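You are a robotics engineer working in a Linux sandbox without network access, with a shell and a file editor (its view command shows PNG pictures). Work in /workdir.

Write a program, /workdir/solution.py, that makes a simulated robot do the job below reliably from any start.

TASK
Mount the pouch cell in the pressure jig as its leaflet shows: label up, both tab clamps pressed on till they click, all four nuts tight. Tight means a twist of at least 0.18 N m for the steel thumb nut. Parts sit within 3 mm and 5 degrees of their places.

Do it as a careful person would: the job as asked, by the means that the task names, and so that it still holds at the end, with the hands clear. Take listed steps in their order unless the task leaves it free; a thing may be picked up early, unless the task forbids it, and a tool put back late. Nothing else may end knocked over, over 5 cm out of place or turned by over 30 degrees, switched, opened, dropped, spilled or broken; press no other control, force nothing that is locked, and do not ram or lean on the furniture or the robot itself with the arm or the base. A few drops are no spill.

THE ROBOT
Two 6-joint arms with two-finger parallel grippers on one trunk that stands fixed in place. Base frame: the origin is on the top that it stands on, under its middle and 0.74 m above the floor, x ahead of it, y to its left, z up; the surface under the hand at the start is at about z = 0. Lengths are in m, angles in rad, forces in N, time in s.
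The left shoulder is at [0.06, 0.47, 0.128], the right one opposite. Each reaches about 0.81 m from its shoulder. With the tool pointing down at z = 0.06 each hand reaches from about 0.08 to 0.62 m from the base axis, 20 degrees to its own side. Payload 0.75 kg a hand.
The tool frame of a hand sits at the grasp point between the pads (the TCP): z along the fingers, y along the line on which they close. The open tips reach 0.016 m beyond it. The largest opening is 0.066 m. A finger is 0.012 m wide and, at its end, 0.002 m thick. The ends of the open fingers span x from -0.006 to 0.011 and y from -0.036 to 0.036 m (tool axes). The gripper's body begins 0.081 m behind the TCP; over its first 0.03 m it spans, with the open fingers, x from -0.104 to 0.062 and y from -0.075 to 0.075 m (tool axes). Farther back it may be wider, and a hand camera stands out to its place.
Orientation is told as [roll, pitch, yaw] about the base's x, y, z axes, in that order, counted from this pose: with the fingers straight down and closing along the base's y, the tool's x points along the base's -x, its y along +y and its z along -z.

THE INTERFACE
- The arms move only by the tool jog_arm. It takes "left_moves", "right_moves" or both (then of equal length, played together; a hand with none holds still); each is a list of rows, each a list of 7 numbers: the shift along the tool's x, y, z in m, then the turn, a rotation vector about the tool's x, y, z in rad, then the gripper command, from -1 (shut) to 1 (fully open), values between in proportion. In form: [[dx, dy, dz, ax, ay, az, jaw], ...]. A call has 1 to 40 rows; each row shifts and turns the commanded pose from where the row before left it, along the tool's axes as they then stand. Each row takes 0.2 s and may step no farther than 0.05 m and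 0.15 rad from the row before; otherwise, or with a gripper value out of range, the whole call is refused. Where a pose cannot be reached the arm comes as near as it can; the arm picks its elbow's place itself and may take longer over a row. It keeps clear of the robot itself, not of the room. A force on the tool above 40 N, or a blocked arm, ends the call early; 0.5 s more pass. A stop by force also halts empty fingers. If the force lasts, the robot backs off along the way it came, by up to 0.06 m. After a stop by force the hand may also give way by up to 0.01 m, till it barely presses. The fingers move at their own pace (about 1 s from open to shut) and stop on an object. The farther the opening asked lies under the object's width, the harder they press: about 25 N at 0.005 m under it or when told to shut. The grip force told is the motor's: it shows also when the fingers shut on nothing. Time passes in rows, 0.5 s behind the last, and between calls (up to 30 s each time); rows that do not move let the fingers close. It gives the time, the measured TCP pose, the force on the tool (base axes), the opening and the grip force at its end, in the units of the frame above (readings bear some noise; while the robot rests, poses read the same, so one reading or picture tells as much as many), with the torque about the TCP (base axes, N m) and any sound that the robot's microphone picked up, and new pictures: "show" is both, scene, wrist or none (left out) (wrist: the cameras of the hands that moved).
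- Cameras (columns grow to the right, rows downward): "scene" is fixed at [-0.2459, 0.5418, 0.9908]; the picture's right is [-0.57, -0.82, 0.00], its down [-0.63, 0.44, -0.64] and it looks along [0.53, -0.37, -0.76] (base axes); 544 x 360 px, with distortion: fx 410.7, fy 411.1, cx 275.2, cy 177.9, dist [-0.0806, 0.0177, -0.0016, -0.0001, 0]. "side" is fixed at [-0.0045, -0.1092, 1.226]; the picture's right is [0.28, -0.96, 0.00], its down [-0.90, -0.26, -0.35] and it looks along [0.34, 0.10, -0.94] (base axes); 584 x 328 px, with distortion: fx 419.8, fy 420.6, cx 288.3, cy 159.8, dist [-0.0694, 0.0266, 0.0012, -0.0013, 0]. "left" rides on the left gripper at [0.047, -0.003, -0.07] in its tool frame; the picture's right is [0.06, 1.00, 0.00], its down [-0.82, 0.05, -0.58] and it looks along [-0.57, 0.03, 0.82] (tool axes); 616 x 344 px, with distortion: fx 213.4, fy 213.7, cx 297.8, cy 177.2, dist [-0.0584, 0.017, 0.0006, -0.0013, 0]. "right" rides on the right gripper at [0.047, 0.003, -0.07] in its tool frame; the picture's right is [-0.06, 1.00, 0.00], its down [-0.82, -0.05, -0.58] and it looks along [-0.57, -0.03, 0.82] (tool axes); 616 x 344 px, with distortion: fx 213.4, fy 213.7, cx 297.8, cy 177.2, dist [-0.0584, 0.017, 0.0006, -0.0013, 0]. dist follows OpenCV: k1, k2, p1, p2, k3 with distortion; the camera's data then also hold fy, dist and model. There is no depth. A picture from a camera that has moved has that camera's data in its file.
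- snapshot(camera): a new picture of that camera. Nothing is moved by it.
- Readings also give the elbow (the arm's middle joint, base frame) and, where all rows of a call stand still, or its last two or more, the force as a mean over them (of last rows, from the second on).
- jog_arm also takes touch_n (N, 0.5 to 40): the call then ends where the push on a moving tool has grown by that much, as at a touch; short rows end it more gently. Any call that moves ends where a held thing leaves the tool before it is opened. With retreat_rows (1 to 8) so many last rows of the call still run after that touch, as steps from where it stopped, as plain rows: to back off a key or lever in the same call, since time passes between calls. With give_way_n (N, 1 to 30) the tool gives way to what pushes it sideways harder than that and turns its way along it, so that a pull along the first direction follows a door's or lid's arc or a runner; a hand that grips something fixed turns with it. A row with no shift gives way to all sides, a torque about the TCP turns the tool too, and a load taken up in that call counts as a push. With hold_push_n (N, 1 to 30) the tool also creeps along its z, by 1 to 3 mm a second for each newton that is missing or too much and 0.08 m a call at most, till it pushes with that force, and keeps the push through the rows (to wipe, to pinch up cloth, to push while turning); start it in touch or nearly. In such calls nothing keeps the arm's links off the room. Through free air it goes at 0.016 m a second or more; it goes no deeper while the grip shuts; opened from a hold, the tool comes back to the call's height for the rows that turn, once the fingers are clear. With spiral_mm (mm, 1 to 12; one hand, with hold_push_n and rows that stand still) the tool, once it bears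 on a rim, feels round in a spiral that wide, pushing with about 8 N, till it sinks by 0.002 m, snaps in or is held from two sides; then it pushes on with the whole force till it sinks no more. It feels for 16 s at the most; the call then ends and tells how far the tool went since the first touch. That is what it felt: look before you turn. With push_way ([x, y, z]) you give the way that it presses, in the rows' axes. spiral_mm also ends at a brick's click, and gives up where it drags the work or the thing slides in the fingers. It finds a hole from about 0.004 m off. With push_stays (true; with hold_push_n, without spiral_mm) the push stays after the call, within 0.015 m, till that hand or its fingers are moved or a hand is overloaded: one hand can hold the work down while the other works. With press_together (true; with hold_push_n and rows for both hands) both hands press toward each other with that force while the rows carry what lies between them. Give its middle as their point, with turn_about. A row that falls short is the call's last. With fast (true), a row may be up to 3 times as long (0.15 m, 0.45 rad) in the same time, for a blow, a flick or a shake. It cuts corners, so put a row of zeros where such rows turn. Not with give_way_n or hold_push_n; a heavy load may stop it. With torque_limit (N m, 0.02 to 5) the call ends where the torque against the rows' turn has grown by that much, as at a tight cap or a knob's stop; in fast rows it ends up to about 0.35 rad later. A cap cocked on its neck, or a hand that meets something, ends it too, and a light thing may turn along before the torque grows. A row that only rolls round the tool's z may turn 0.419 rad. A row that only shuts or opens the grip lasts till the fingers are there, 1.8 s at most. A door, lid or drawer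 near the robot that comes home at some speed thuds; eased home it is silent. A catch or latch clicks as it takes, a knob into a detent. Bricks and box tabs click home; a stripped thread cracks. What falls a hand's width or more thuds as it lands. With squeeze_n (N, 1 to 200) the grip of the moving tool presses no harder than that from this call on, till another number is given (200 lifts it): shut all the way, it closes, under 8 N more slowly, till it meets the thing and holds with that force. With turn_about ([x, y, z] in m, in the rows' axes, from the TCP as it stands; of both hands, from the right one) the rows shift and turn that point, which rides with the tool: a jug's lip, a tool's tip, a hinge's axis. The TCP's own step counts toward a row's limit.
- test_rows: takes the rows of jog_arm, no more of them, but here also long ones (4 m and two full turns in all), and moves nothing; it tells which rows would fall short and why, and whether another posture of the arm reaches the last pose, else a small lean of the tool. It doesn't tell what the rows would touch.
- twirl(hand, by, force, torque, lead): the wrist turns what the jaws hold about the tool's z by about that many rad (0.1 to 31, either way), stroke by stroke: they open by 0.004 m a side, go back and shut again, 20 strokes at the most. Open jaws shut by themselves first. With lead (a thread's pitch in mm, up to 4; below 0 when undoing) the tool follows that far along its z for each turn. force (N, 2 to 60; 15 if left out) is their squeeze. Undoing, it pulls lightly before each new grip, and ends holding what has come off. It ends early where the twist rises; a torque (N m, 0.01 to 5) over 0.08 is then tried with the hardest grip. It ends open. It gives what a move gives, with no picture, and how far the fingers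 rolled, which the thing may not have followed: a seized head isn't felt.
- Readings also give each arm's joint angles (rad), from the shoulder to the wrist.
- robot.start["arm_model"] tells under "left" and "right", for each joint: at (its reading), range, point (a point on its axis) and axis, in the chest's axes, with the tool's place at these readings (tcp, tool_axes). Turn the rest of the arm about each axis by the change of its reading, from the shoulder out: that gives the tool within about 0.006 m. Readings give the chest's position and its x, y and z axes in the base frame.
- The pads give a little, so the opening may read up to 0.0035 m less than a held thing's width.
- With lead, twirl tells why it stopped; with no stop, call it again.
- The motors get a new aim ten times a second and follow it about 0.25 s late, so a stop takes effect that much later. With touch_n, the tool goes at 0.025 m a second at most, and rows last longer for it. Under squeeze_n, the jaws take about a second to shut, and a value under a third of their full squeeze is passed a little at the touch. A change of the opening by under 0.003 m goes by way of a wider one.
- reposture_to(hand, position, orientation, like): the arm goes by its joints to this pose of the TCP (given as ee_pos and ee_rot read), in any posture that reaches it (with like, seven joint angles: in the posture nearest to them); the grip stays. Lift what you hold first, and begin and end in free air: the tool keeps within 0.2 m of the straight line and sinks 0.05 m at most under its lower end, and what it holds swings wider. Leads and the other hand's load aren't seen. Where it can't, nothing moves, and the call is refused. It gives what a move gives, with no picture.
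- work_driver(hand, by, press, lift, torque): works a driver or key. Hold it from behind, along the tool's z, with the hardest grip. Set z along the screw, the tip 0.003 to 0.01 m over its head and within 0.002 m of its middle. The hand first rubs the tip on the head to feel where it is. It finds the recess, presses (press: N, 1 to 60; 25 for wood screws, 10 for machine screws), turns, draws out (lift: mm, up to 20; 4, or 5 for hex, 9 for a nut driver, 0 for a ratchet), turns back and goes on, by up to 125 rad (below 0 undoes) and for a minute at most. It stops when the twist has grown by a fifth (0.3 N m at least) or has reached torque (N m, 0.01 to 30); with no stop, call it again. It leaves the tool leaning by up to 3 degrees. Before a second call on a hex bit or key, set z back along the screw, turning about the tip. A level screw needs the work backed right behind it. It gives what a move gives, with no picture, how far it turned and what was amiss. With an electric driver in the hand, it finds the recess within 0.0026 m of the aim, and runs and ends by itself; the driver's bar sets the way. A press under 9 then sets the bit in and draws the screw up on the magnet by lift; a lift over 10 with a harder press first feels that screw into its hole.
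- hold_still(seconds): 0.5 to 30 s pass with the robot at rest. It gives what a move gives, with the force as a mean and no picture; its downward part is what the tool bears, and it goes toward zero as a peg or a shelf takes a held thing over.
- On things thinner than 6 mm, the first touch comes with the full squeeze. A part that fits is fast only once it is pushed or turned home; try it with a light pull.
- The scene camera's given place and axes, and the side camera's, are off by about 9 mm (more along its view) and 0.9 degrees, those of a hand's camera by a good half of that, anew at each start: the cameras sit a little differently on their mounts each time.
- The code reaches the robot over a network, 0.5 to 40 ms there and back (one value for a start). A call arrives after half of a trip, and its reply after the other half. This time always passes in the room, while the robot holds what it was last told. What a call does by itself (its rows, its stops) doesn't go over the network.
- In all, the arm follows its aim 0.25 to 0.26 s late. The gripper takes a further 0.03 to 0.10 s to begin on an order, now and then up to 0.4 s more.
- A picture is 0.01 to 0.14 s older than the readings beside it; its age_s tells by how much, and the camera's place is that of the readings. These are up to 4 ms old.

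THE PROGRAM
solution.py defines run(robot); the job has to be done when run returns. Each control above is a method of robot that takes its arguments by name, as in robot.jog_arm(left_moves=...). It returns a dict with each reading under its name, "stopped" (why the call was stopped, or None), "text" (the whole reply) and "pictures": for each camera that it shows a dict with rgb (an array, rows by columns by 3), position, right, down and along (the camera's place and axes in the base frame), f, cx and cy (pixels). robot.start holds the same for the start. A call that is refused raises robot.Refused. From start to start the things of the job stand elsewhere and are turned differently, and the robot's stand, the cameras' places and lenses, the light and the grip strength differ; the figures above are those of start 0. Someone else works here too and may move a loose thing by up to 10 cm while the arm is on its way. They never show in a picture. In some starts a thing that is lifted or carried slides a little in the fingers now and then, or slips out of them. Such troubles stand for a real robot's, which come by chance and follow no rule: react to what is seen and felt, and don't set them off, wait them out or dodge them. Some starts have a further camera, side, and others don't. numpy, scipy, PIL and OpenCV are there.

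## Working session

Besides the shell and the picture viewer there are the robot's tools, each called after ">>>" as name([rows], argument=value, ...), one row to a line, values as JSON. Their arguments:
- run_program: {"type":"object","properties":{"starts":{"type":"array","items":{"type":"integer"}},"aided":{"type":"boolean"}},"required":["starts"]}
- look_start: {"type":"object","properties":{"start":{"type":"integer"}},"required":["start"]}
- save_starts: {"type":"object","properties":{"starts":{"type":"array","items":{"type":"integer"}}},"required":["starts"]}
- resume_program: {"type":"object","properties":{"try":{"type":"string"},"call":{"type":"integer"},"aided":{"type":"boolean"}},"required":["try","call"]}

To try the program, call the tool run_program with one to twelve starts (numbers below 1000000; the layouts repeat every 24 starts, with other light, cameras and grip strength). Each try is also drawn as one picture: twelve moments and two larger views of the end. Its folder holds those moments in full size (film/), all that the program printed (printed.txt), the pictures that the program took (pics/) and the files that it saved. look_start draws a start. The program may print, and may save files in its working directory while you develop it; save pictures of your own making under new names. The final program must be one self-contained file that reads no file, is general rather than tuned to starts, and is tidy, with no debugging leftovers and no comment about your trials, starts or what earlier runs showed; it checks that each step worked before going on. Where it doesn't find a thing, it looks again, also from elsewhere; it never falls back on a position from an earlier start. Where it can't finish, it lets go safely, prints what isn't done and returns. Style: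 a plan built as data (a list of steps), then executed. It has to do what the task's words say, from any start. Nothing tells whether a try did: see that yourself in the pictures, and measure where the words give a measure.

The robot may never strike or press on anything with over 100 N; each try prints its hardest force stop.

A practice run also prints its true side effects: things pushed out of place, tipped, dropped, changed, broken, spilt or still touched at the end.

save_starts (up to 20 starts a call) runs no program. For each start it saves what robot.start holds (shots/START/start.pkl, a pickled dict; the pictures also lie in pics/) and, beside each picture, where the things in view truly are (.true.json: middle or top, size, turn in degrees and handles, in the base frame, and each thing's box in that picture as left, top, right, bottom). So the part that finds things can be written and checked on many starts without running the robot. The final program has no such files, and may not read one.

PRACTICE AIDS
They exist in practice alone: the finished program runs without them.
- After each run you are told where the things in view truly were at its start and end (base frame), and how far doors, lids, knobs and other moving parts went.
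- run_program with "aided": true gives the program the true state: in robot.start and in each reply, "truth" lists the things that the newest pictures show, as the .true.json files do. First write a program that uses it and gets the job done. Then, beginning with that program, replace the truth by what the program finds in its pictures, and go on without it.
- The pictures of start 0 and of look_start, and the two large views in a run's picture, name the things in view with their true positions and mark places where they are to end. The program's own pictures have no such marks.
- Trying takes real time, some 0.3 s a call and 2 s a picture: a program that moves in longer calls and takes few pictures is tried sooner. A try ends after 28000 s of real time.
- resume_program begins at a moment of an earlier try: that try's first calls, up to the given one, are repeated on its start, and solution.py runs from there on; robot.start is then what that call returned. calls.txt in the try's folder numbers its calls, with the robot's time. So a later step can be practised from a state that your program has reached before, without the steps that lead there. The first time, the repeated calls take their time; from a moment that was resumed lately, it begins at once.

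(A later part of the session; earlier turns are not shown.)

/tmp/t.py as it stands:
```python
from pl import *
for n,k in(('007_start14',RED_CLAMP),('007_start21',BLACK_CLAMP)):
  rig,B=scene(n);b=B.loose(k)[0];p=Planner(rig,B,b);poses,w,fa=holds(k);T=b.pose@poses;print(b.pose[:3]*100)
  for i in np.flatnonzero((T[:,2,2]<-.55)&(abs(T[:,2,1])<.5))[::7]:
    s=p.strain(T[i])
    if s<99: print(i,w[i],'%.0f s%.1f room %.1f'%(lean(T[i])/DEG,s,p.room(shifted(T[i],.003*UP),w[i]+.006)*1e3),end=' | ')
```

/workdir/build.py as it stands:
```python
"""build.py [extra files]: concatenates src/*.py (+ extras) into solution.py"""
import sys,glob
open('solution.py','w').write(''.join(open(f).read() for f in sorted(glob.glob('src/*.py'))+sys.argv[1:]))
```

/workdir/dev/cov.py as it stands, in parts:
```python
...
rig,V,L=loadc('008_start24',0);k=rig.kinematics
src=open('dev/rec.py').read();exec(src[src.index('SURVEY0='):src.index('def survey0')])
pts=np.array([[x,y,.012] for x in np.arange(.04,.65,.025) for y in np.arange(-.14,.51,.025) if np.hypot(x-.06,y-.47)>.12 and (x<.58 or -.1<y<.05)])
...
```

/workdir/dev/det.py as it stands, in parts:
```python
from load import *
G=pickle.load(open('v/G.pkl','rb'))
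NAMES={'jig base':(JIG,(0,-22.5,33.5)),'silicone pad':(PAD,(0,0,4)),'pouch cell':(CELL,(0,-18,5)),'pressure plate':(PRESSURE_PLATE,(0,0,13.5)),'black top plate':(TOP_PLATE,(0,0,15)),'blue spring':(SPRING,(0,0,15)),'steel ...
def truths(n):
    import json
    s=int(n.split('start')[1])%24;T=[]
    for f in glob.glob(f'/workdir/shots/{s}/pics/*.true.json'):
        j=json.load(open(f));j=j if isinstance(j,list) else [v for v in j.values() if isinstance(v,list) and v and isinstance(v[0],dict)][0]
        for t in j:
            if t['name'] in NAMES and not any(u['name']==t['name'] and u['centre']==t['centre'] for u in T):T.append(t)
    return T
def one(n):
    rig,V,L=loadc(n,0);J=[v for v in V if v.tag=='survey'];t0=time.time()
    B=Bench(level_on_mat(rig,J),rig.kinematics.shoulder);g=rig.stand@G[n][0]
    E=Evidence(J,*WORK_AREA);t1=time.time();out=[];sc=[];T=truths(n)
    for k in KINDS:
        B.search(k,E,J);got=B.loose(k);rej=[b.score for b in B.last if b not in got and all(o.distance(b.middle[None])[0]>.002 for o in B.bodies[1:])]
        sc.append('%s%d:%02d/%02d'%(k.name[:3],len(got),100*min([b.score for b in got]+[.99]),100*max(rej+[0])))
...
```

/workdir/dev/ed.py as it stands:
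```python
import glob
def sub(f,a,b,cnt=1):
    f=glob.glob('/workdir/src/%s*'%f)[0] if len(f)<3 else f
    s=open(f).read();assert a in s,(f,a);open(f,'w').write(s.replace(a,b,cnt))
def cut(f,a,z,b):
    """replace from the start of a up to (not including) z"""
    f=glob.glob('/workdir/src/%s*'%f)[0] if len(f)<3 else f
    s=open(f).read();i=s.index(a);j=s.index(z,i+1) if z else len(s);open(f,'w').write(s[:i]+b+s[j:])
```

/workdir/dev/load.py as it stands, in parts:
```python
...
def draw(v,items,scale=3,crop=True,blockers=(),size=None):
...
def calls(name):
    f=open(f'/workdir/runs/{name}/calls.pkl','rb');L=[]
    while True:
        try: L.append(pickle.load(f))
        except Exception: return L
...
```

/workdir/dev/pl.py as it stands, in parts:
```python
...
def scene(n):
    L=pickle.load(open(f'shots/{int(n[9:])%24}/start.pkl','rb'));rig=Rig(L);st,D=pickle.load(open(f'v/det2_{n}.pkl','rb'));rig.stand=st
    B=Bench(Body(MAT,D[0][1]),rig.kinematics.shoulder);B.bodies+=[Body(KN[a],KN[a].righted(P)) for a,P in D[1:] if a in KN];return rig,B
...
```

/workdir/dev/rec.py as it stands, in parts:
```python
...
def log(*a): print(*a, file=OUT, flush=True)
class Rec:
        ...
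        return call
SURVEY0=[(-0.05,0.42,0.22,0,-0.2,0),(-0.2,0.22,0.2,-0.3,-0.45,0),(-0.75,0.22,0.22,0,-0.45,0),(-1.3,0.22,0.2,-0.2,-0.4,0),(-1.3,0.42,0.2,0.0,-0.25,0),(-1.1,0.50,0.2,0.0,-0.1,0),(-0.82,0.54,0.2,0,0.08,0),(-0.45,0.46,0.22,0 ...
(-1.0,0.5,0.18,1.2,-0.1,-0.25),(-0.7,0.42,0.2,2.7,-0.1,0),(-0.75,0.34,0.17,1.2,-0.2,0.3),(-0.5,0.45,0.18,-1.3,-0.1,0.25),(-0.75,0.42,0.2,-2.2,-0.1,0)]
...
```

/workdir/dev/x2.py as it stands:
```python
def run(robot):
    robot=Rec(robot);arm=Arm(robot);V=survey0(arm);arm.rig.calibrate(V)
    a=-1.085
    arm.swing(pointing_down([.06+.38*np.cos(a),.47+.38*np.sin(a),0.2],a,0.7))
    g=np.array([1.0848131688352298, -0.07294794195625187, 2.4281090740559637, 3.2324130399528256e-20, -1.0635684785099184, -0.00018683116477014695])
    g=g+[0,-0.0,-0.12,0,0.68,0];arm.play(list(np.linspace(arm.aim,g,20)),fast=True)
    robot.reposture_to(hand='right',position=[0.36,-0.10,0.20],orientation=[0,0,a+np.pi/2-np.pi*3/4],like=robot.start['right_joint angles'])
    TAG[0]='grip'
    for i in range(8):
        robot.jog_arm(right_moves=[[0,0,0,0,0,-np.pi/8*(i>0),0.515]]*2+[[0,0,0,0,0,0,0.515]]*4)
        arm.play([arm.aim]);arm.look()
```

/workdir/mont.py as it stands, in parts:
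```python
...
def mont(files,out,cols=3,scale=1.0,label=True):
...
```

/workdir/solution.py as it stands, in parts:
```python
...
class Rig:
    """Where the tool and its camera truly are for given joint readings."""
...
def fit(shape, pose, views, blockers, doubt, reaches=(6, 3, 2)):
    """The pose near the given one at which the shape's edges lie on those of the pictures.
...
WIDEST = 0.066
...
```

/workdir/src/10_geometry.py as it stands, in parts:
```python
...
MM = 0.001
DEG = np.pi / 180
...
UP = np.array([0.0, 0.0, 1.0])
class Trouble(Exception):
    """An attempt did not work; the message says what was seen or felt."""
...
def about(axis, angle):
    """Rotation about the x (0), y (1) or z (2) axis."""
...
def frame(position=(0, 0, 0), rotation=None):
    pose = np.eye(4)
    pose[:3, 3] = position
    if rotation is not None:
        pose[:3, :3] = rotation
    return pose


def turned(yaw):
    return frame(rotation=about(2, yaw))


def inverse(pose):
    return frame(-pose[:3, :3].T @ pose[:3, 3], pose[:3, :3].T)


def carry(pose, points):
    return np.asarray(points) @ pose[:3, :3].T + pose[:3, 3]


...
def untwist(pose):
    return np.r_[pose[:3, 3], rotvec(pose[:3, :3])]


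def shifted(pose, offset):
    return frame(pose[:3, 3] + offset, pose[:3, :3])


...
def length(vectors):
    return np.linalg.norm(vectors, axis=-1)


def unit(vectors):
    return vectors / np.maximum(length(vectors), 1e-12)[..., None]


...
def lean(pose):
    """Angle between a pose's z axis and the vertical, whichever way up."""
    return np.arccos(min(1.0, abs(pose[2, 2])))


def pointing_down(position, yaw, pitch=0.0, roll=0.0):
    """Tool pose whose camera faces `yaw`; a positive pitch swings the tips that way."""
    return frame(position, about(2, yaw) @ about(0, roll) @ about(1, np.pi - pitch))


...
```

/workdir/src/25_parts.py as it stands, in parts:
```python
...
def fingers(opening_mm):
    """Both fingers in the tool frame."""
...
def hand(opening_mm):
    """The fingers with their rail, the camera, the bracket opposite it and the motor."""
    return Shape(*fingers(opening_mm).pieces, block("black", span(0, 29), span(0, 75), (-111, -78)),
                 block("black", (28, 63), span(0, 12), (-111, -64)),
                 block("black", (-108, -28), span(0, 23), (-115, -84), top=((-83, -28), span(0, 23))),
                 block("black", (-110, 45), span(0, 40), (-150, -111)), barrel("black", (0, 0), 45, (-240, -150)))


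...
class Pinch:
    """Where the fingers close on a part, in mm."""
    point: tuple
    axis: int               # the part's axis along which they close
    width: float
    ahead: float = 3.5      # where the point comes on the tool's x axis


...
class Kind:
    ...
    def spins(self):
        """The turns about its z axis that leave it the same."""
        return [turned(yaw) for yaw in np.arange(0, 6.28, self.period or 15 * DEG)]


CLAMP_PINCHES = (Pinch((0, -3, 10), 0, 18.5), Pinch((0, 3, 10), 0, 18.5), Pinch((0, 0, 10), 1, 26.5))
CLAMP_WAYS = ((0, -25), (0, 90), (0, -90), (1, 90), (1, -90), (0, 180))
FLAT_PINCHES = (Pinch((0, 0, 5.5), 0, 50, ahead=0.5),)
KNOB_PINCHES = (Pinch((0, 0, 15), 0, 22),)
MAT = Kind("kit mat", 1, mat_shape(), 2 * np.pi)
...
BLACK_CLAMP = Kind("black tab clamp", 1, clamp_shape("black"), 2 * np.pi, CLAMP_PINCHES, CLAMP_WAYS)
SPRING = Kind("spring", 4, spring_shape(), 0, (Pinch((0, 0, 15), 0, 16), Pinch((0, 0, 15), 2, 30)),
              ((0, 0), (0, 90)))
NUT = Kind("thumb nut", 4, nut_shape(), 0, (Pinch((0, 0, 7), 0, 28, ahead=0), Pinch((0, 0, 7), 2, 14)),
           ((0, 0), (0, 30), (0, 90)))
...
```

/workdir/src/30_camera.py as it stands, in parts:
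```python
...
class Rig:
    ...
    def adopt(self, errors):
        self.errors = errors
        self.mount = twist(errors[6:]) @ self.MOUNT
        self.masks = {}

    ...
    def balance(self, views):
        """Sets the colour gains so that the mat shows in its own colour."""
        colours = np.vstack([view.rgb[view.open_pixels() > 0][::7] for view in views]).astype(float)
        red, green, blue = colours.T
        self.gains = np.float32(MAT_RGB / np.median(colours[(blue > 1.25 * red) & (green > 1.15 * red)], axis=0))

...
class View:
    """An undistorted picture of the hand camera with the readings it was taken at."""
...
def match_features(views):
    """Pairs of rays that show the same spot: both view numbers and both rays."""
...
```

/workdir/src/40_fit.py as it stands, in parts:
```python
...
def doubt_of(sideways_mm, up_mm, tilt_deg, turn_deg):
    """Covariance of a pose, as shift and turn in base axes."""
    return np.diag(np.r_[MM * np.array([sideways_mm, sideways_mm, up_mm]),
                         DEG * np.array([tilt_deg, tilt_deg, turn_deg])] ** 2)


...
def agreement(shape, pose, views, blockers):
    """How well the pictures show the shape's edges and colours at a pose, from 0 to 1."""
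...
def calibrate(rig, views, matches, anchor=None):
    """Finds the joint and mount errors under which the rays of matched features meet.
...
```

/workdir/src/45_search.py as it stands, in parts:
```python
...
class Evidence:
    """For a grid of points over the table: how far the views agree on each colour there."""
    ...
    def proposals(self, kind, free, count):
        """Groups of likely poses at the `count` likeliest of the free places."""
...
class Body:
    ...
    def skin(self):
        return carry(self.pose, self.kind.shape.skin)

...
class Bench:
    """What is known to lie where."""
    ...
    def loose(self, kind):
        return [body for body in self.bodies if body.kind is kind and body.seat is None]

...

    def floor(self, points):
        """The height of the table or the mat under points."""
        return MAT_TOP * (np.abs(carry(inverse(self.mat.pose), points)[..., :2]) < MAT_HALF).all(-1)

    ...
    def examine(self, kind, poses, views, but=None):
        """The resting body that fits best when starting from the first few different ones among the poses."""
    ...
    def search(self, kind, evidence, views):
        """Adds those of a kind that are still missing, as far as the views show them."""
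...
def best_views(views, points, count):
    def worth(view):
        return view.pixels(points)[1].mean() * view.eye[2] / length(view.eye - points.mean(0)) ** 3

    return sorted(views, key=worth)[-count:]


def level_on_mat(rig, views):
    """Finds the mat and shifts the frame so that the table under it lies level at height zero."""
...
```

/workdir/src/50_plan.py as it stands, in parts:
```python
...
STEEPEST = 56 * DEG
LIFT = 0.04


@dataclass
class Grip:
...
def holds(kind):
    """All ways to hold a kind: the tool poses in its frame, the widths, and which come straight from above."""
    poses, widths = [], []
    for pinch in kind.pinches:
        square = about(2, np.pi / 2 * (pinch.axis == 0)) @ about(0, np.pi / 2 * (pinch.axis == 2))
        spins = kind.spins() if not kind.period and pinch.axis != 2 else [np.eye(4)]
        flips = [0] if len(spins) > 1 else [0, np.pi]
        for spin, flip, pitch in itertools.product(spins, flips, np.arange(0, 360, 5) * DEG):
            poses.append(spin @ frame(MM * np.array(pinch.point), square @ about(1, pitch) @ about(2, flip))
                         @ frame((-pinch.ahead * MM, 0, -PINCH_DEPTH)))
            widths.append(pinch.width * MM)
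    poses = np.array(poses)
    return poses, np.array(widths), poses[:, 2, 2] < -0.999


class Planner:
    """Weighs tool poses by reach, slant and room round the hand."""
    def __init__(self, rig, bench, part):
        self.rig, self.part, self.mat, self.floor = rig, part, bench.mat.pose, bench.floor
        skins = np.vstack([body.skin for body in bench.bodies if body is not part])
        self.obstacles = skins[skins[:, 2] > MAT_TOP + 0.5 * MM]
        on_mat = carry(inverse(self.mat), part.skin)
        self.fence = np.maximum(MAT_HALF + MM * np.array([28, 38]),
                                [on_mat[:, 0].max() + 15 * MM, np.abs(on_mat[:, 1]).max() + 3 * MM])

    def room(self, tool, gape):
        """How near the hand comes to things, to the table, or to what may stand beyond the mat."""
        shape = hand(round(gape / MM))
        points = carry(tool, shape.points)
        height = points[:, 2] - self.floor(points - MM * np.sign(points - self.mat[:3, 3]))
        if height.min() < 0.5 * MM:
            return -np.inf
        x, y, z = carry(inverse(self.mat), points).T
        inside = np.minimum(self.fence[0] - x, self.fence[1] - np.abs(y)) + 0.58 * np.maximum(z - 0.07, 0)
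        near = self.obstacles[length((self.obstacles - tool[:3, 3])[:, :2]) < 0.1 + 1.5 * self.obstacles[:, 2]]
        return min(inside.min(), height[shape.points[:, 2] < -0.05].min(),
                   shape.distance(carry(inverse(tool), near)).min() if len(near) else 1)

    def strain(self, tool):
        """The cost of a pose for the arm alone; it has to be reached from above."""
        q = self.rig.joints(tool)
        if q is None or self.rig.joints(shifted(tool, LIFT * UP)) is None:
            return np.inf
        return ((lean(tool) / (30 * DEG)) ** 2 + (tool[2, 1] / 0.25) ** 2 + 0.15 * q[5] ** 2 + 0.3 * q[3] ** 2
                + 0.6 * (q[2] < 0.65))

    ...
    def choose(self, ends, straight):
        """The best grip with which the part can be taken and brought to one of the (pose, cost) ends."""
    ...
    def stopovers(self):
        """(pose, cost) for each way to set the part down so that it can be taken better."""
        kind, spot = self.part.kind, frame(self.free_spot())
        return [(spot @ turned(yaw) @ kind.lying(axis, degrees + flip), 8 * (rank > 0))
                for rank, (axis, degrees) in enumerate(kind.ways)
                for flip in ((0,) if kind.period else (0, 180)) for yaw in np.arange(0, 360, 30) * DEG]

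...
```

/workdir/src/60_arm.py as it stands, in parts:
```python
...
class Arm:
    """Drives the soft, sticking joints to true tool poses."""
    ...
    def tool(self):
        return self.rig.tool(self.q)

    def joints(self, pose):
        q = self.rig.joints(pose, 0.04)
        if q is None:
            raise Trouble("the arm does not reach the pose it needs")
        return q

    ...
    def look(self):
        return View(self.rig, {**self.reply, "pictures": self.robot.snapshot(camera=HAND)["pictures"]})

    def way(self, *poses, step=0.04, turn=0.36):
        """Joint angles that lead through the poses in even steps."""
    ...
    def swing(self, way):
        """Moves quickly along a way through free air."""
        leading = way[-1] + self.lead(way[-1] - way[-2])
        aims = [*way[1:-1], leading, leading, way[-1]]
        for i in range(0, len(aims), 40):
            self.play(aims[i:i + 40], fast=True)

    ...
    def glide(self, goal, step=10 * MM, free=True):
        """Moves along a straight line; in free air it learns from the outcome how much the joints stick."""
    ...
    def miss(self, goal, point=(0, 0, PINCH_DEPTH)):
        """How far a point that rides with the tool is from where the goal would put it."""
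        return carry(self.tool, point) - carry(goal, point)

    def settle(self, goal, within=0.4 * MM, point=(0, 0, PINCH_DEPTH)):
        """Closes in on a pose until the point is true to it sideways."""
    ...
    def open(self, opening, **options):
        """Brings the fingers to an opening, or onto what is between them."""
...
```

```bash
cd /workdir && cp /tmp/t.py dev/t.py && python dev/t.py
```

```text
[[ 93.1 -34.4  12.4  50.1]
 [ 26.3  86.6  42.6  46.1]
 [-25.4 -36.4  89.6   1.4]]
21 0.0185 54 s5.1 room -50.4 | 28 0.0185 23 s2.2 room -31.1 | 35 0.0185 22 s2.0 room -67.5 | 42 0.0185 54 s4.7 room -128.7 | 99 0.0185 27 s2.1 room -37.2 | 106 0.0185 19 s1.8 room -14.9 | 113 0.0185 49 s4.4 room -92.1 | 170 0.0185 31 s2.8 room -37.1 | 177 0.0185 16 s1.8 room -46.0 | 184 0.0185 44 s3.6 room -131.8 | 241 0.0185 36 s2.7 room -42.3 | 248 0.0185 15 s1.6 room -19.6 | 255 0.0185 40 s3.4 room -54.7 | 321 0.0265 21 s2.7 room -31.5 | 328 0.0265 41 s4.0 room -95.3 | [[ 18.9  91.9  34.7  55.2]
 [  3.6 -36.   93.2  -6.6]
 [ 98.1 -16.3 -10.1   1.4]]
```

```bash
cd /workdir && python - <<'E'
import sys;sys.path.insert(0,'/workdir/dev')
from ed import *
sub('25','Pinch((0, 0, 10), 1, 26.5))','Pinch((0, 0, 10), 1, 26.5),\n                 Pinch((0, 5, 9), 2, 18))')
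sub('50','inside = np.minimum(self.fence[0] - x, self.fence[1] - np.abs(y)) + 0.58 * np.maximum(z - 0.07, 0)',
 'inside = np.minimum(self.fence[0] - x + z / np.tan(LEAFLET_SLANT),\n                            np.maximum(self.fence[1] - np.abs(y), z - CLUTTER_HEIGHT))')
sub('50','LIFT = 0.04\n','LIFT = 0.04\nLEAFLET_SLANT = 60 * DEG    # it leans back from somewhere behind the mat\nCLUTTER_HEIGHT = 0.085      # allowed for on either side of the mat\n')
sub('50','[28, 38]','[25, 38]')
sub('50','''            poses.append(spin @ frame(MM * np.array(pinch.point), square @ about(1, pitch) @ about(2, flip))
                         @ frame((-pinch.ahead * MM, 0, -PINCH_DEPTH)))
            widths.append(pinch.width * MM)
''','''            pose = (spin @ frame(MM * np.array(pinch.point), square @ about(1, pitch) @ about(2, flip))
                    @ frame((-pinch.ahead * MM, 0, -PINCH_DEPTH)))
            if hand(round(pinch.width) + 6).distance(carry(inverse(pose), kind.shape.skin)).min() > 1.5 * MM:
                poses.append(pose)
                widths.append(pinch.width * MM)
''')
sub('50','spins = kind.spins() if not kind.period and pinch.axis != 2 else [np.eye(4)]','spins = [turned(yaw) for yaw in np.arange(0, 360, 15 if pinch.axis is None else 360) * DEG]')
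sub('50','(pinch.axis == 0)','(not pinch.axis)')
sub('25','along which they close','along which they close; None for any way across something round')
sub('25','15), 0, 22','15), None, 22');sub('25','15), 0, 16','15), None, 16');sub('25','7), 0, 28','7), None, 28')
E
cat > src/70_job.py <<'E'


# ---------------------------------------------------------------- looking, taking and carrying

# Poses from which the table is surveyed: bearing and reach from the shoulder, height, turn, pitch and roll.
SURVEY = [(-0.4, 0.48, 0.16, 0.7, -0.3, 0), (-0.3, 0.36, 0.15, 0.7, -0.45, 0), (0.0, 0.36, 0.15, -0.7, -0.45, 0),
          (-0.5, 0.45, 0.18, -1.3, -0.1, 0.25), (-0.75, 0.42, 0.2, -2.2, -0.1, 0), (-1.1, 0.2, 0.15, 0, -0.45, 0),
          (-1.5, 0.36, 0.22, -0.5, -0.45, 0), (-1.3, 0.44, 0.16, -0.3, -0.45, 0), (-1.25, 0.5, 0.15, -0.4, -0.3, 0),
          (-1.2, 0.55, 0.18, -0.7, 0.15, 0), (-1.0, 0.55, 0.2, -0.7, 0.25, 0), (-0.8, 0.6, 0.15, 0, 0.3, 0),
          (-0.8, 0.55, 0.18, 0, 0.15, 0), (-1.0, 0.5, 0.18, 1.2, -0.1, -0.25), (-0.7, 0.42, 0.2, 2.7, -0.1, 0),
          (-0.75, 0.34, 0.17, 1.2, -0.2, 0.3), (-0.6, 0.2, 0.17, 0.4, -0.4, 0), (-0.8, 0.36, 0.3, 0, -0.15, 0)]


class Handler:
    """Finds, takes and carries parts."""

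    def __init__(self, robot):
        self.arm = Arm(robot)
        self.rig = self.arm.rig
        self.bench = None
        self.held = None        # the body between the fingers
        self.grip = None

    def tour(self, nudge=0.0):
        """Pictures of the whole work area; a nudge takes them from other places."""
        views = []
        for bearing, reach, height, turn, pitch, roll in SURVEY:
            place = self.rig.kinematics.shoulder * [1, 1, 0] + about(2, bearing) @ [reach - abs(nudge) / 15, 0, height]
            self.arm.swing(self.arm.way(pointing_down(place, bearing + turn + nudge, pitch, roll)))
            views.append(self.arm.look())
        return views

    def get_bearings(self):
        """Learns the errors of the arm and its camera, and where all things lie."""
        views = self.tour()
        self.rig.balance(views)
        matches = match_features(views)
        if calibrate(self.rig, views, matches) < 150:
            raise Trouble("the pictures of the table do not fit together")
        self.bench = Bench(level_on_mat(self.rig, views), self.rig.kinematics.shoulder)
        self.bench.search(JIG, Evidence(views, *WORK_AREA), views)
        for jig in self.bench.loose(JIG):
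            calibrate(self.rig, views, matches, (JIG.shape, fit(JIG.shape, jig.pose, views, [], doubt_of(2, 2, 2, 2))))
        self.bench = Bench(level_on_mat(self.rig, views), self.rig.kinematics.shoulder)
        self.take_stock(views)

    def take_stock(self, views):
        """Forgets the loose parts that are no longer where they were, and searches for all missing ones."""
        for body in [body for kind in KINDS[1:] for body in self.bench.loose(kind)]:
            if self.bench.shown(body, best_views(views, body.skin, 4)) < Bench.CONVINCING:
                self.bench.bodies.remove(body)
        evidence = Evidence(views, *WORK_AREA)
        for kind in KINDS:
            self.bench.search(kind, evidence, views)
            log(kind.name,[(b.middle[:2]/MM,round(b.score,2).__float__()) for b in self.bench.loose(kind)]) #DBG

    def raised(self, pose, height):
        """Poses that lead straight up to a height, drawn in where the reach ends."""
        poses = []
        for z in np.linspace(pose[2, 3], height, int(max(0, height - pose[2, 3]) / 0.03 + 1.9))[1:]:
            pose = shifted(pose, (z - pose[2, 3]) * UP)
            inward = 5 * MM * unit((self.rig.kinematics.shoulder - pose[:3, 3]) * [1, 1, 0])
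            pose = next((drawn for n in range(12) if self.rig.joints(drawn := shifted(pose, n * inward)) is not None),
                        pose)
            poses.append(pose)
        return poses

    def travel(self, goal):
        """Goes to a pose by the lowest way that leaves room round the hand and its load."""
        planner = Planner(self.rig, self.bench, self.held)
        start, gape = self.arm.tool, max(self.arm.opening, self.arm.jaws)
        load = self.held and inverse(self.grip.hold)
        needed = min(15 * MM, *(planner.passage(pose, gape, load) - 3 * MM for pose in (start, goal)))
        for height in (0.0, 0.08, 0.12, 0.16, 0.2):
            up, down = [start, *self.raised(start, height)], [goal, *self.raised(goal, height)][::-1]
            across = np.linspace(self.arm.joints(up[-1]), self.arm.joints(down[0]), 25)
            if all(planner.passage(self.rig.tool(q), gape, load) > needed for q in across):
                break
        corners = [*up[1:], *up[1:][-1:], *down[:-1][:1], *down]
        self.arm.swing(self.arm.way(*corners, step=0.031 if self.held else 0.04))

    def look_round(self, body):
        """Three close pictures of a body from different sides."""
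        planner, kinematics = Planner(self.rig, self.bench, body), self.rig.kinematics
        self.arm.jaws = WIDEST
        choices = []
        for pitch, distance, middle in itertools.product(np.arange(0, 60, 5) * DEG, (0.08, 0.11, 0.14), (0, -1, 1)):
            over = pointing_down(body.middle, kinematics.bearing(body.middle), pitch) @ frame((0, 0, -distance))
            poses = [over @ turned(middle + turn * (1.9 - 0.7 * abs(middle))) for turn in (-1, 0, 1)]
            if all(self.rig.joints(pose) is not None for pose in poses):
                choices.append((pitch + 8 * distance + 0.3 * abs(middle), poses))
        for _, poses in sorted(choices, key=first):
            if all(planner.room(pose, WIDEST) > 12 * MM for pose in poses):
                break
        else:
            raise Trouble(f"the {body.kind.name} cannot be looked at closely")
        views = []
        for pose in sorted(poses, key=lambda pose: -self.arm.q[5] * self.rig.joints(pose)[5]):
            self.travel(pose)
            views.append(self.arm.look())
        return views

    def inspect(self, body):
        """Finds a loose body anew in close pictures; gives None if it is not there."""
        views = self.look_round(body)
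        self.bench.bodies.remove(body)
        evidence = Evidence(views, body.middle[:2] - 0.05, body.middle[:2] + 0.05)
        free = length(evidence.places - body.middle[:2]) < 0.03
        found = max((self.bench.examine(body.kind, poses, views)
                     for poses in [[body.pose], *evidence.proposals(body.kind, free, 1)]), key=lambda each: each.score)
        log(' inspect',body.kind.name,found.middle/MM,'moved',(found.middle-body.middle)/MM,'lean %.0f score %.2f'%(lean(found.pose)/DEG,found.score));SHOW(views,found) #DBG
        if found.score < Bench.CONVINCING:
            return None
        found.views = views
        self.bench.bodies.append(found)
        return found

    def find(self, kind):
        """A loose part of a kind, freshly seen; the table is surveyed again while none is."""
        for nudge in (None, 0.0, 0.2, -0.2):
            if nudge is not None:
                self.clear_off()
                self.take_stock(self.tour(nudge))
            for body in sorted(self.bench.loose(kind), key=lambda each: -each.score):
                if body := self.inspect(body):
                    return body
        raise Trouble(f"no loose {kind.name} is in sight")

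    def clear_off(self):
        """Draws the empty hand up above everything."""
        if poses := self.raised(self.arm.tool, 0.17):
            self.arm.swing(self.arm.way(*poses))
        self.arm.jaws = WIDEST

    def confirm(self, body):
        """Looks whether a body is still in its place, and sharpens its pose."""
        view = self.arm.look()
        blockers = self.bench.near(body.middle, 0.06, body)
        pose = fit(body.kind.shape, body.pose, [view], blockers, doubt_of(2, 0.3, 0.5, 3))
        score = agreement(body.kind.shape, pose, [view], blockers)
        log('  confirm',(pose-body.pose)[:3,3]/MM,'%.2f'%score) #DBG
        body.pose = pose
        SHOW([view],body) #DBG
        if score < 0.5 * body.score:
            raise Trouble(f"the {body.kind.name} is no longer where it was")

    def take(self, body, grip):
        """Closes the fingers on a body and lifts it."""
        arm = self.arm
        arm.jaws = grip.gape
        self.travel(shifted(body.pose @ grip.hold, LIFT * UP))
        if abs(arm.opening - grip.gape) > 1.5 * MM:
            arm.open(grip.gape)
        self.confirm(body)
        arm.glide(shifted(body.pose @ grip.hold, 0.6 * LIFT * UP))
        arm.glide(shifted(body.pose @ grip.hold, 4 * MM * UP))
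        self.confirm(body)
        arm.settle(body.pose @ grip.hold, 0.7 * MM)
        arm.open(grip.width - 6 * MM)
        grip.hold = inverse(body.pose) @ arm.tool
        self.held, self.grip = body, grip
        log('  closed %.1f %.1fN'%(arm.opening/MM,arm.reply['left_gripper_force'])) #DBG
        arm.glide(shifted(arm.tool, 0.9 * LIFT * UP))
        self.check_hold(arm.look())

    def check_hold(self, view):
        """Measures how the held part sits in the fingers."""
        body, grip = self.held, self.grip
        if not -4.5 * MM < self.arm.opening - grip.width < 2.5 * MM:
            raise Trouble(f"the fingers do not hold the {body.kind.name} as they should")
        body.pose = fit(body.kind.shape, view.tool @ inverse(grip.hold), [view], [], doubt_of(2, 1, 4, 4), (8, 4, 2, 2))
        score = agreement(body.kind.shape, body.pose, [view], [])
        d=untwist(grip.hold@inverse(view.tool)@body.pose);log('  hold',d[:3]/MM,d[3:]/DEG,'%.2f'%score,'open %.1f'%(self.arm.opening/MM));SHOW([view],body) #DBG
        grip.hold = inverse(body.pose) @ view.tool

    def let_go(self, slack=5 * MM, rise=LIFT):
        """Opens the fingers a little and draws them off upward."""
        self.held.pose = self.arm.tool @ inverse(self.grip.hold)
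        self.arm.open(self.grip.width + slack)
        self.held = None
        self.arm.glide(shifted(self.arm.tool, rise * UP))

    def set_down(self):
        """Puts the held part on the free place that its grip was chosen for."""
        body, grip = self.held, self.grip
        self.travel(shifted(grip.end @ grip.hold, LIFT * UP))
        self.check_hold(self.arm.look())
        self.arm.glide(shifted(grip.end @ grip.hold, 5 * MM * UP))
        self.arm.glide(grip.end @ grip.hold, free=False)
        self.let_go(12 * MM)

    def fetch(self, kind, seat):
        """Gets a part into the fingers, square for its seat; awkward ones are first set down handily."""
        body = self.find(kind)
        for _ in range(4):
            planner = Planner(self.rig, self.bench, body)
            direct = planner.choose([(seat @ spin, 0) for spin in kind.spins()], True)
            detour = None if direct and direct.cost < 6 else planner.choose(planner.stopovers(), False)
            log(' plan',direct and round(direct.cost,1),detour and round(detour.cost,1)) #DBG
            if direct and (not detour or direct.cost < detour.cost + 4):
                return self.take(body, direct)
            if not detour:
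                break
            self.take(body, detour)
            self.set_down()
            body = self.inspect(body) or self.find(kind)
        raise Trouble(f"there is no way to grip the {kind.name}")
E
cat > src/80_mount.py <<'E'


# ---------------------------------------------------------------- mounting

class Fitter(Handler):
    """Mounts parts on the jig."""

    @property
    def jig(self):
        return self.bench.loose(JIG)[0]

    def refit_jig(self, views):
        jig = self.jig
        mounted = [body for body in self.bench.bodies if body.seat is not None]
        pose = fit(JIG.shape, jig.pose, views, self.bench.near(jig.middle, 0.1, jig), doubt_of(2, 1, 0.5, 1))
        d=untwist(inverse(jig.pose)@pose);jig.pose=pose;log('  jig',d[:3]/MM,d[3:]/DEG,'%.2f'%self.bench.shown(jig,views)) #DBG
        jig.pose = pose
        for body in mounted:
            body.pose = pose @ body.seat

    def over(self, seat, height):
        """The tool pose that has the held part so high over its seat."""
        return self.jig.pose @ shifted(seat, height * UP) @ self.grip.hold

    def sight(self):
        view = self.arm.look()
        self.check_hold(view)
        self.refit_jig([view])

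    def bring(self, kind, place, height):
        """Fetches a part and holds it so high over its place; gives the seat with the turn chosen for it."""
        self.fetch(kind, self.jig.pose @ frame(MM * np.array(place)))
        seat = inverse(self.jig.pose) @ self.grip.end
        self.travel(self.over(seat, height))
        self.sight()
        return seat

    def verify(self, body, seat):
        self.arm.open(WIDEST)
        views=[self.arm.look()]
        self.refit_jig(views)
        body.pose = fit(body.kind.shape, self.jig.pose @ seat, views, self.bench.near(body.middle, 0.06, body), doubt_of(2, 2, 3, 3))
        d=untwist(inverse(self.jig.pose@seat)@body.pose);log(' VERIFY',d[:3]/MM,d[3:]/DEG,'%.2f'%self.bench.shown(body,views));SHOW(views,body) #DBG
        body.seat = seat

    def probe(self,seat,hs):
        for h in hs:
            self.arm.glide(self.over(seat,h*MM),free=False);r=self.arm.reply
            log('   probe',h,self.arm.miss(self.over(seat,h*MM))/MM,r['left_ft_force'],[l for l in r['text'].split('\n') if 'click' in l or 'sound' in l])

    def lay_in(self, kind, place):
        seat = self.bring(kind, place, (POST_HEIGHT + 20 - place[2]) * MM)
        body = self.held
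        self.arm.glide(self.over(seat, (34 - place[2]) * MM))
        self.sight()
        self.arm.settle(self.over(seat, (25 - place[2]) * MM), 0.6 * MM)
        self.probe(seat,[6,3,1,0,-1])
        self.let_go(4 * MM, (115 - place[2]) * MM)
        self.verify(body, seat)

    def clip_on(self, kind, place):
        seat = self.bring(kind, place, 40 * MM)
        body = self.held
        self.arm.glide(self.over(seat, 16 * MM))
        self.sight()
        self.arm.settle(self.over(seat, 11 * MM))
        self.probe(seat,[8,6,4,3,2,1,0,-1,-2,-3,-4,-5,-6,-2,0])
        self.sight()
        self.let_go(4 * MM, 50 * MM)
        self.verify(body, seat)

    def thread_on(self, kind, place):
        entry = (POST_HEIGHT - place[2]) * MM
        seat = self.bring(kind, place, entry + 22 * MM)
        body = self.held
        self.arm.glide(self.over(seat, entry + 6 * MM))
        self.sight()
        self.arm.settle(self.over(seat, entry + 2 * MM))
        self.probe(seat,entry/MM+np.array([0,-2,-4,-6]))
        self.sight()
        self.probe(seat,[*np.arange(entry/MM-12,3,-10),2,0,-2])
        self.let_go(5 * MM, entry + 20 * MM)
        self.verify(body, seat)
E
python - <<'E'
import sys;sys.path.insert(0,'/workdir/dev')
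from ed import *
sub('45','    def floor(self','''    def shown(self, body, views):
        return agreement(body.kind.shape, body.pose, views, self.near(body.middle, 0.06, body))

    def floor(self''')
sub('50','''        on_mat = carry(inverse(self.mat), part.skin)
''','''        on_mat = carry(inverse(self.mat), (part or bench.mat).skin)
''')
sub('50','    def strain(','''    def passage(self, tool, gape, load):
        """The room round the hand and, if `load` gives its pose in the tool frame, round the held part."""
        room = min(self.room(tool, gape), tool[2, 3] - 22 * MM)
        if load is not None:
            part = Body(self.part.kind, tool @ load)
            near = self.obstacles[length(self.obstacles - part.middle) < 0.12]
            room = min(room, part.skin[:, 2].min() - MAT_TOP, *np.sort(part.distance(near))[:1])
        return room

    def strain(''')
cut('dev/rec.py','SURVEY0=',None,'''GL=[];SH=[]
def SHOW(views,*bodies):
    for v in views: SH.append((NCALL[0],TAG[0],v.rgb,v.q,v.opening,[(b.kind.name,b.pose.copy()) for b in bodies]))
def dump(f):
    pickle.dump(dict(GL=GL,SH=SH,errors=f.rig.errors,stand=f.rig.stand,gains=f.rig.gains),open('dbg.pkl','wb'))
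def state(f):
    pickle.dump(dict(errors=f.rig.errors,stand=f.rig.stand,gains=f.rig.gains,aim=f.arm.aim,jaws=f.arm.jaws,sticking=f.arm.sticking,bodies=[(b.kind.name,b.pose,b.score,b.seat) for b in f.bench.bodies]),open('state%d.pkl'%NCALL[0],'wb'))
''')
open('/workdir/dev/x3.py','w').write('''
def run(robot):
    robot=Rec(robot);f=Fitter(robot)
    try:
        TAG[0]='survey';f.get_bearings();state(f)
        for m,k,p in [('lay_in',PAD,(0,0,0)),('lay_in',CELL,(0,0,8)),('clip_on',RED_CLAMP,(16,-68.5,14)),('clip_on',BLACK_CLAMP,(-16,-68.5,14)),('lay_in',PAD,(0,0,18)),('thread_on',PRESSURE_PLATE,(0,0,26)),('thread_on',SPRING,(-50,-30,34))]:
            TAG[0]=k.name;log('==',k.name,NCALL,robot.last['t']);getattr(f,m)(k,p);state(f)
    except Exception: log(traceback.format_exc())
    dump(f)
''')
open('/workdir/dev/sh.py','w').write('''from load import *
# sh.py run [tag substring | from-to calls] [size] [full]
KN={k.name:k for k in KINDS+[MAT]}
def dbg(n):
    D=pickle.load(open(f'runs/{n}/dbg.pkl','rb'));st=pickle.load(open(f'runs/{n}/calls.pkl','rb'))['r'];rig=Rig(st);rig.adopt(D['errors']);rig.stand=D['stand'];rig.gains=D['gains'];S=[]
    for c,tag,rgb,q,op,B in D['SH']:
        v=View.__new__(View);v.rig,v.q,v.opening,v.rgb=rig,q,op,rgb;v.place();v.call=c;v.tag=tag;v.items=[(KN[a].shape,P) for a,P in B];v.names=[a for a,P in B];S.append(v)
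    return rig,S,D
if __name__=='__main__':
    ims=[];size=int(sys.argv[3]) if len(sys.argv)>3 else 150;full=len(sys.argv)>4
    for n in sys.argv[1].split(','):
      rig,S,D=dbg(n);a=sys.argv[2] if len(sys.argv)>2 else ''
      for v in S:
        if (int(a.split('-')[0])<=v.call<=int(a.split('-')[1]) if '-' in a else a in v.tag):
            im=draw(v,v.items,1,False) if full else draw(v,v.items,3,size=size);cv2.putText(im,str(v.call),(2,12),0,.4,(0,255,255));ims.append(im)
    mont(ims,'v/a.png',2 if full else 1500//size)
''')
E
python build.py dev/rec.py dev/x3.py; cat > dev/t.py <<'E'
from pl import *
rig,B=scene('008_start43');p=Planner(rig,B,None)
for nudge in (0,.2,-.2):
  Q=[rig.joints(pointing_down(rig.kinematics.shoulder*[1,1,0]+about(2,b)@[r-abs(nudge)/15,0,h],b+t+nudge,pi,ro),.1) for b,r,h,t,pi,ro in SURVEY]
  print([round(1e3*min(p.room(rig.tool(q),.066) for q in np.linspace(a,b,12))) for a,b in zip(Q,Q[1:])])
E
python dev/t.py
```

```text
[66, 51, 51, 74, 43, 9, 3, 54, 69, 78, 82, 82, 81, 57, 43, 43, 76]
[81, 50, 51, 69, 39, 9, 9, 57, 79, 79, 82, 82, 76, 55, 44, 46, 73]
[68, 51, 51, 65, 43, 10, -3, 42, 72, 78, 82, 82, 72, 57, 46, 41, 79]
```

```bash
cd /workdir && sed -i 's/(-1.5, 0.36, 0.22, -0.5, -0.45, 0)/(-1.45, 0.33, 0.22, -0.3, -0.35, 0)/' src/70_job.py && python dev/t.py && python build.py dev/rec.py dev/x3.py
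```

```text
[66, 51, 51, 74, 43, 23, 22, 54, 69, 78, 82, 82, 81, 57, 43, 43, 76]
[81, 50, 51, 69, 39, 29, 29, 57, 79, 79, 82, 82, 76, 55, 44, 46, 73]
[68, 51, 51, 65, 43, 24, 13, 42, 72, 78, 82, 82, 72, 57, 46, 41, 79]
```

>>> run_program(starts=[8,12,18])

```text
start 8: the program ran to its end; ended at 84 s after 57 calls; force stops 0; side effects: none; picture: runs/013_start8/film.png
truly, at the start (base frame, m): jig base middle [0.196, 0.199, 0.053], turned -3.0 degrees; silicone pad middle [0.098, 0.335, 0.004], turned -156.0 degrees; silicone pad middle [0.362, 0.315, 0.01], turned 154.0 degrees; pouch cell middle [0.375, 0.46, 0.011], turned 86.0 degrees; pressure plate middle [0.457, 0.315, 0.02], turned 92.0 degrees; black top plate middle [0.475, 0.12, 0.021], turned -90.0 degrees; blue spring middle [0.31, 0.063, 0.021], turned 59.0 degrees; blue spring middle [0.41, 0.199, 0.021], turned 115.0 degrees; blue spring middle [0.24, 0.296, 0.021], turned -78.0 degrees; blue spring middle [0.557, -0.067, 0.015], turned -56.0 degrees; black tab clamp middle [0.216, -0.035, 0.016], turned 13.0 degrees; red tab clamp middle [0.498, 0.419, 0.017], turned 147.0 degrees; steel thumb nut middle [0.506, -0.069, 0.013], turned -159.0 degrees; steel thumb nut middle [0.384, 0.114, 0.013], turned 110.0 degrees; steel thumb nut middle [0.192, 0.062, 0.007], turned -27.0 degrees; steel thumb nut middle [0.302, 0.015, 0.013], turned 17.0 degrees
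truly, at the end (base frame, m): jig base middle [0.196, 0.199, 0.053], turned -3.0 degrees; silicone pad middle [0.098, 0.335, 0.004], turned -156.0 degrees; silicone pad middle [0.362, 0.315, 0.01], turned 154.0 degrees; pouch cell middle [0.375, 0.46, 0.011], turned 86.0 degrees; pressure plate middle [0.457, 0.315, 0.02], turned 92.0 degrees; black top plate middle [0.475, 0.12, 0.021], turned -90.0 degrees; blue spring middle [0.31, 0.063, 0.021], turned 59.0 degrees; blue spring middle [0.41, 0.199, 0.021], turned 115.0 degrees; blue spring middle [0.24, 0.296, 0.021], turned -78.0 degrees; blue spring middle [0.557, -0.067, 0.015], turned -56.0 degrees; black tab clamp middle [0.216, -0.035, 0.016], turned 13.0 degrees; red tab clamp middle [0.498, 0.419, 0.017], turned 147.0 degrees; steel thumb nut middle [0.506, -0.069, 0.013], turned -159.0 degrees; steel thumb nut middle [0.384, 0.114, 0.013], turned 110.0 degrees; steel thumb nut middle [0.192, 0.062, 0.007], turned -27.0 degrees; steel thumb nut middle [0.302, 0.015, 0.013], turned 17.0 degrees

start 12: the program ran to its end; ended at 106 s after 72 calls; force stops 1, the hardest at 45 N; side effects: pj pad0 is still touched; pj base is still touched; picture: runs/013_start12/film.png
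truly, at the start (base frame, m): jig base middle [0.346, 0.228, 0.056], turned 8.0 degrees; silicone pad middle [0.131, 0.223, 0.004], turned 117.0 degrees; silicone pad middle [0.212, 0.427, 0.01], turned 5.0 degrees; pouch cell middle [0.122, 0.339, 0.005], turned 16.0 degrees; pressure plate middle [0.368, 0.393, 0.02], turned -108.0 degrees; black top plate middle [0.475, 0.12, 0.021], turned -90.0 degrees; blue spring middle [0.261, 0.351, 0.021], turned 144.0 degrees; blue spring middle [0.391, -0.012, 0.021], turned -24.0 degrees; blue spring middle [0.526, -0.07, 0.021], turned -37.0 degrees; blue spring middle [0.4, -0.076, 0.021], turned -117.0 degrees; black tab clamp middle [0.338, -0.074, 0.016], turned 47.0 degrees; red tab clamp middle [0.511, 0.381, 0.016], turned 64.0 degrees; steel thumb nut middle [0.153, 0.099, 0.007], turned 138.0 degrees; steel thumb nut middle [0.261, -0.068, 0.013], turned -125.0 degrees; steel thumb nut middle [0.438, 0.009, 0.013], turned -141.0 degrees; steel thumb nut middle [0.323, 0.101, 0.013], turned -100.0 degrees
truly, at the end (base frame, m): jig base middle [0.346, 0.228, 0.056], turned 8.0 degrees; silicone pad middle [0.345, 0.248, 0.049], turned -171.0 degrees; silicone pad middle [0.212, 0.427, 0.01], turned 5.0 degrees; pouch cell middle [0.122, 0.339, 0.005], turned 16.0 degrees; pressure plate middle [0.368, 0.393, 0.02], turned -108.0 degrees; black top plate middle [0.475, 0.12, 0.021], turned -90.0 degrees; blue spring middle [0.261, 0.351, 0.021], turned 144.0 degrees; blue spring middle [0.391, -0.012, 0.021], turned -24.0 degrees; blue spring middle [0.526, -0.07, 0.021], turned -37.0 degrees; blue spring middle [0.4, -0.076, 0.021], turned -117.0 degrees; black tab clamp middle [0.338, -0.074, 0.016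], turned 47.0 degrees; red tab clamp middle [0.511, 0.381, 0.016], turned 64.0 degrees; steel thumb nut middle [0.153, 0.099, 0.007], turned 138.0 degrees; steel thumb nut middle [0.261, -0.068, 0.013], turned -125.0 degrees; steel thumb nut middle [0.438, 0.009, 0.013], turned -141.0 degrees; steel thumb nut middle [0.323, 0.101, 0.013], turned -100.0 degrees

start 18: the program ran to its end; ended at 77 s after 49 calls; force stops 0; side effects: none; picture: runs/013_start18/film.png
truly, at the start (base frame, m): jig base middle [0.298, 0.21, 0.056], turned -90.0 degrees; silicone pad middle [0.188, 0.411, 0.007], turned -91.0 degrees; silicone pad middle [0.267, 0.451, 0.01], turned -2.0 degrees; pouch cell middle [0.348, 0.366, 0.011], turned 13.0 degrees; pressure plate middle [0.495, 0.35, 0.02], turned -111.0 degrees; black top plate middle [0.475, 0.074, 0.021], turned 102.0 degrees; blue spring middle [0.136, 0.068, 0.015], turned -131.0 degrees; blue spring middle [0.191, -0.073, 0.015], turned -123.0 degrees; blue spring middle [0.183, 0.112, 0.015], turned 142.0 degrees; blue spring middle [0.391, 0.105, 0.021], turned 121.0 degrees; black tab clamp middle [0.263, 0.117, 0.016], turned -37.0 degrees; red tab clamp middle [0.195, 0.297, 0.01], turned 177.0 degrees; steel thumb nut middle [0.193, 0.346, 0.007], turned 71.0 degrees; steel thumb nut middle [0.377, -0.06, 0.013], turned -81.0 degrees; steel thumb nut middle [0.289, 0.054, 0.013], turned -109.0 degrees; steel thumb nut middle [0.244, -0.065, 0.013], turned -135.0 degrees
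truly, at the end (base frame, m): jig base middle [0.298, 0.21, 0.056], turned -90.0 degrees; silicone pad middle [0.188, 0.411, 0.007], turned -91.0 degrees; silicone pad middle [0.267, 0.451, 0.01], turned -2.0 degrees; pouch cell middle [0.348, 0.366, 0.011], turned 13.0 degrees; pressure plate middle [0.495, 0.35, 0.02], turned -111.0 degrees; black top plate middle [0.475, 0.074, 0.021], turned 102.0 degrees; blue spring middle [0.136, 0.068, 0.015], turned -131.0 degrees; blue spring middle [0.191, -0.073, 0.015], turned -123.0 degrees; blue spring middle [0.183, 0.112, 0.015], turned 142.0 degrees; blue spring middle [0.391, 0.105, 0.021], turned 121.0 degrees; black tab clamp middle [0.263, 0.117, 0.016], turned -37.0 degrees; red tab clamp middle [0.195, 0.297, 0.01], turned 177.0 degrees; steel thumb nut middle [0.193, 0.346, 0.007], turned 71.0 degrees; steel thumb nut middle [0.377, -0.06, 0.013], turned -81.0 degrees; steel thumb nut middle [0.289, 0.054, 0.013], turned -109.0 degrees; steel thumb nut middle [0.244, -0.065, 0.013], turned -135.0 degrees
```

```bash
cd /workdir; for s in 8 12 18; do grep -v '^    \|array(\|^$' runs/013_start$s/log.txt | cut -c1-200; done; python dev/sh.py 013_start8,013_start12,013_start18
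```

```text
== silicone pad [36] 32.9
 inspect silicone pad [ 94.6 338.3   3.5] moved [ 0.8 -1.  -0.1] lean 0 score 0.74
 plan 1.0 None
  confirm [-0.1 -0.2 -0. ] 0.81
  confirm [-0.2  0.2 -0. ] 0.82
   settle 7 [-0.4 11.5 38.6] 50.7
  closed 44.2 0.1N
Traceback (most recent call last):
  File "solution.py", line 1539, in run
  File "solution.py", line 1476, in lay_in
  File "solution.py", line 1456, in bring
  File "solution.py", line 1418, in fetch
  File "solution.py", line 1380, in take
  File "solution.py", line 1190, in glide
  File "solution.py", line 1155, in play
  File "solution.py", line 1521, in call
Refused: row 1 steps farther than a row can; nothing moved
== silicone pad [36] 33.6
 inspect silicone pad [126.1 219.7   3.8] moved [ 0.3 -0.  -0. ] lean 0 score 0.78
 plan 0.3 None
  confirm [-0.1 -0.2  0.2] 0.69
  confirm [0.3 0.1 0. ] 0.71
   settle 7 [ 3.1  0.7 -0.3] 13.6
  closed 49.0 19.4N
  hold [-0.   0.2 -0.2] [-0.1 -0.1 -0.2] 0.69 open 49.0
  hold [ 0.  -0.   0.1] [-0.4  0.3  0.1] 0.70 open 49.0
  jig [ 0.2 -0.1 -0.2] [-0.  -0.1 -0. ] 0.59
  hold [-0.   0.  -0.1] [ 0.3 -0.1 -0.1] 0.64 open 49.0
  jig [-0.2  0.1  0.2] [-0.   0.1  0.1] 0.53
   settle 7 [ 0.6  0.8 -0.2] 7.5
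Traceback (most recent call last):
  File "solution.py", line 1539, in run
  File "solution.py", line 1481, in lay_in
  File "solution.py", line 1472, in probe
  File "solution.py", line 1190, in glide
  File "solution.py", line 1157, in play
<run_path>.Trouble: the arm was stopped: stopped in row 4 (left hand): the force on the tool passed its limit at 45 N (the readings are from after the stop); the commanded pose is now the measured one
== silicone pad [36] 33.4
 inspect silicone pad [193.3 414.7   7.2] moved [ 0.3 -0.3 -0.1] lean 7 score 0.56
 plan 0.3 None
  confirm [ 0.  -0.1 -0.1] 0.59
  confirm [ 0.3 -0.1  0.1] 0.64
Traceback (most recent call last):
  File "solution.py", line 1539, in run
  File "solution.py", line 1476, in lay_in
  File "solution.py", line 1456, in bring
  File "solution.py", line 1418, in fetch
  File "solution.py", line 1375, in take
  File "solution.py", line 1207, in settle
  File "solution.py", line 1190, in glide
  File "solution.py", line 1155, in play
  File "solution.py", line 1521, in call
Refused: row 1 steps farther than a row can; nothing moved
```

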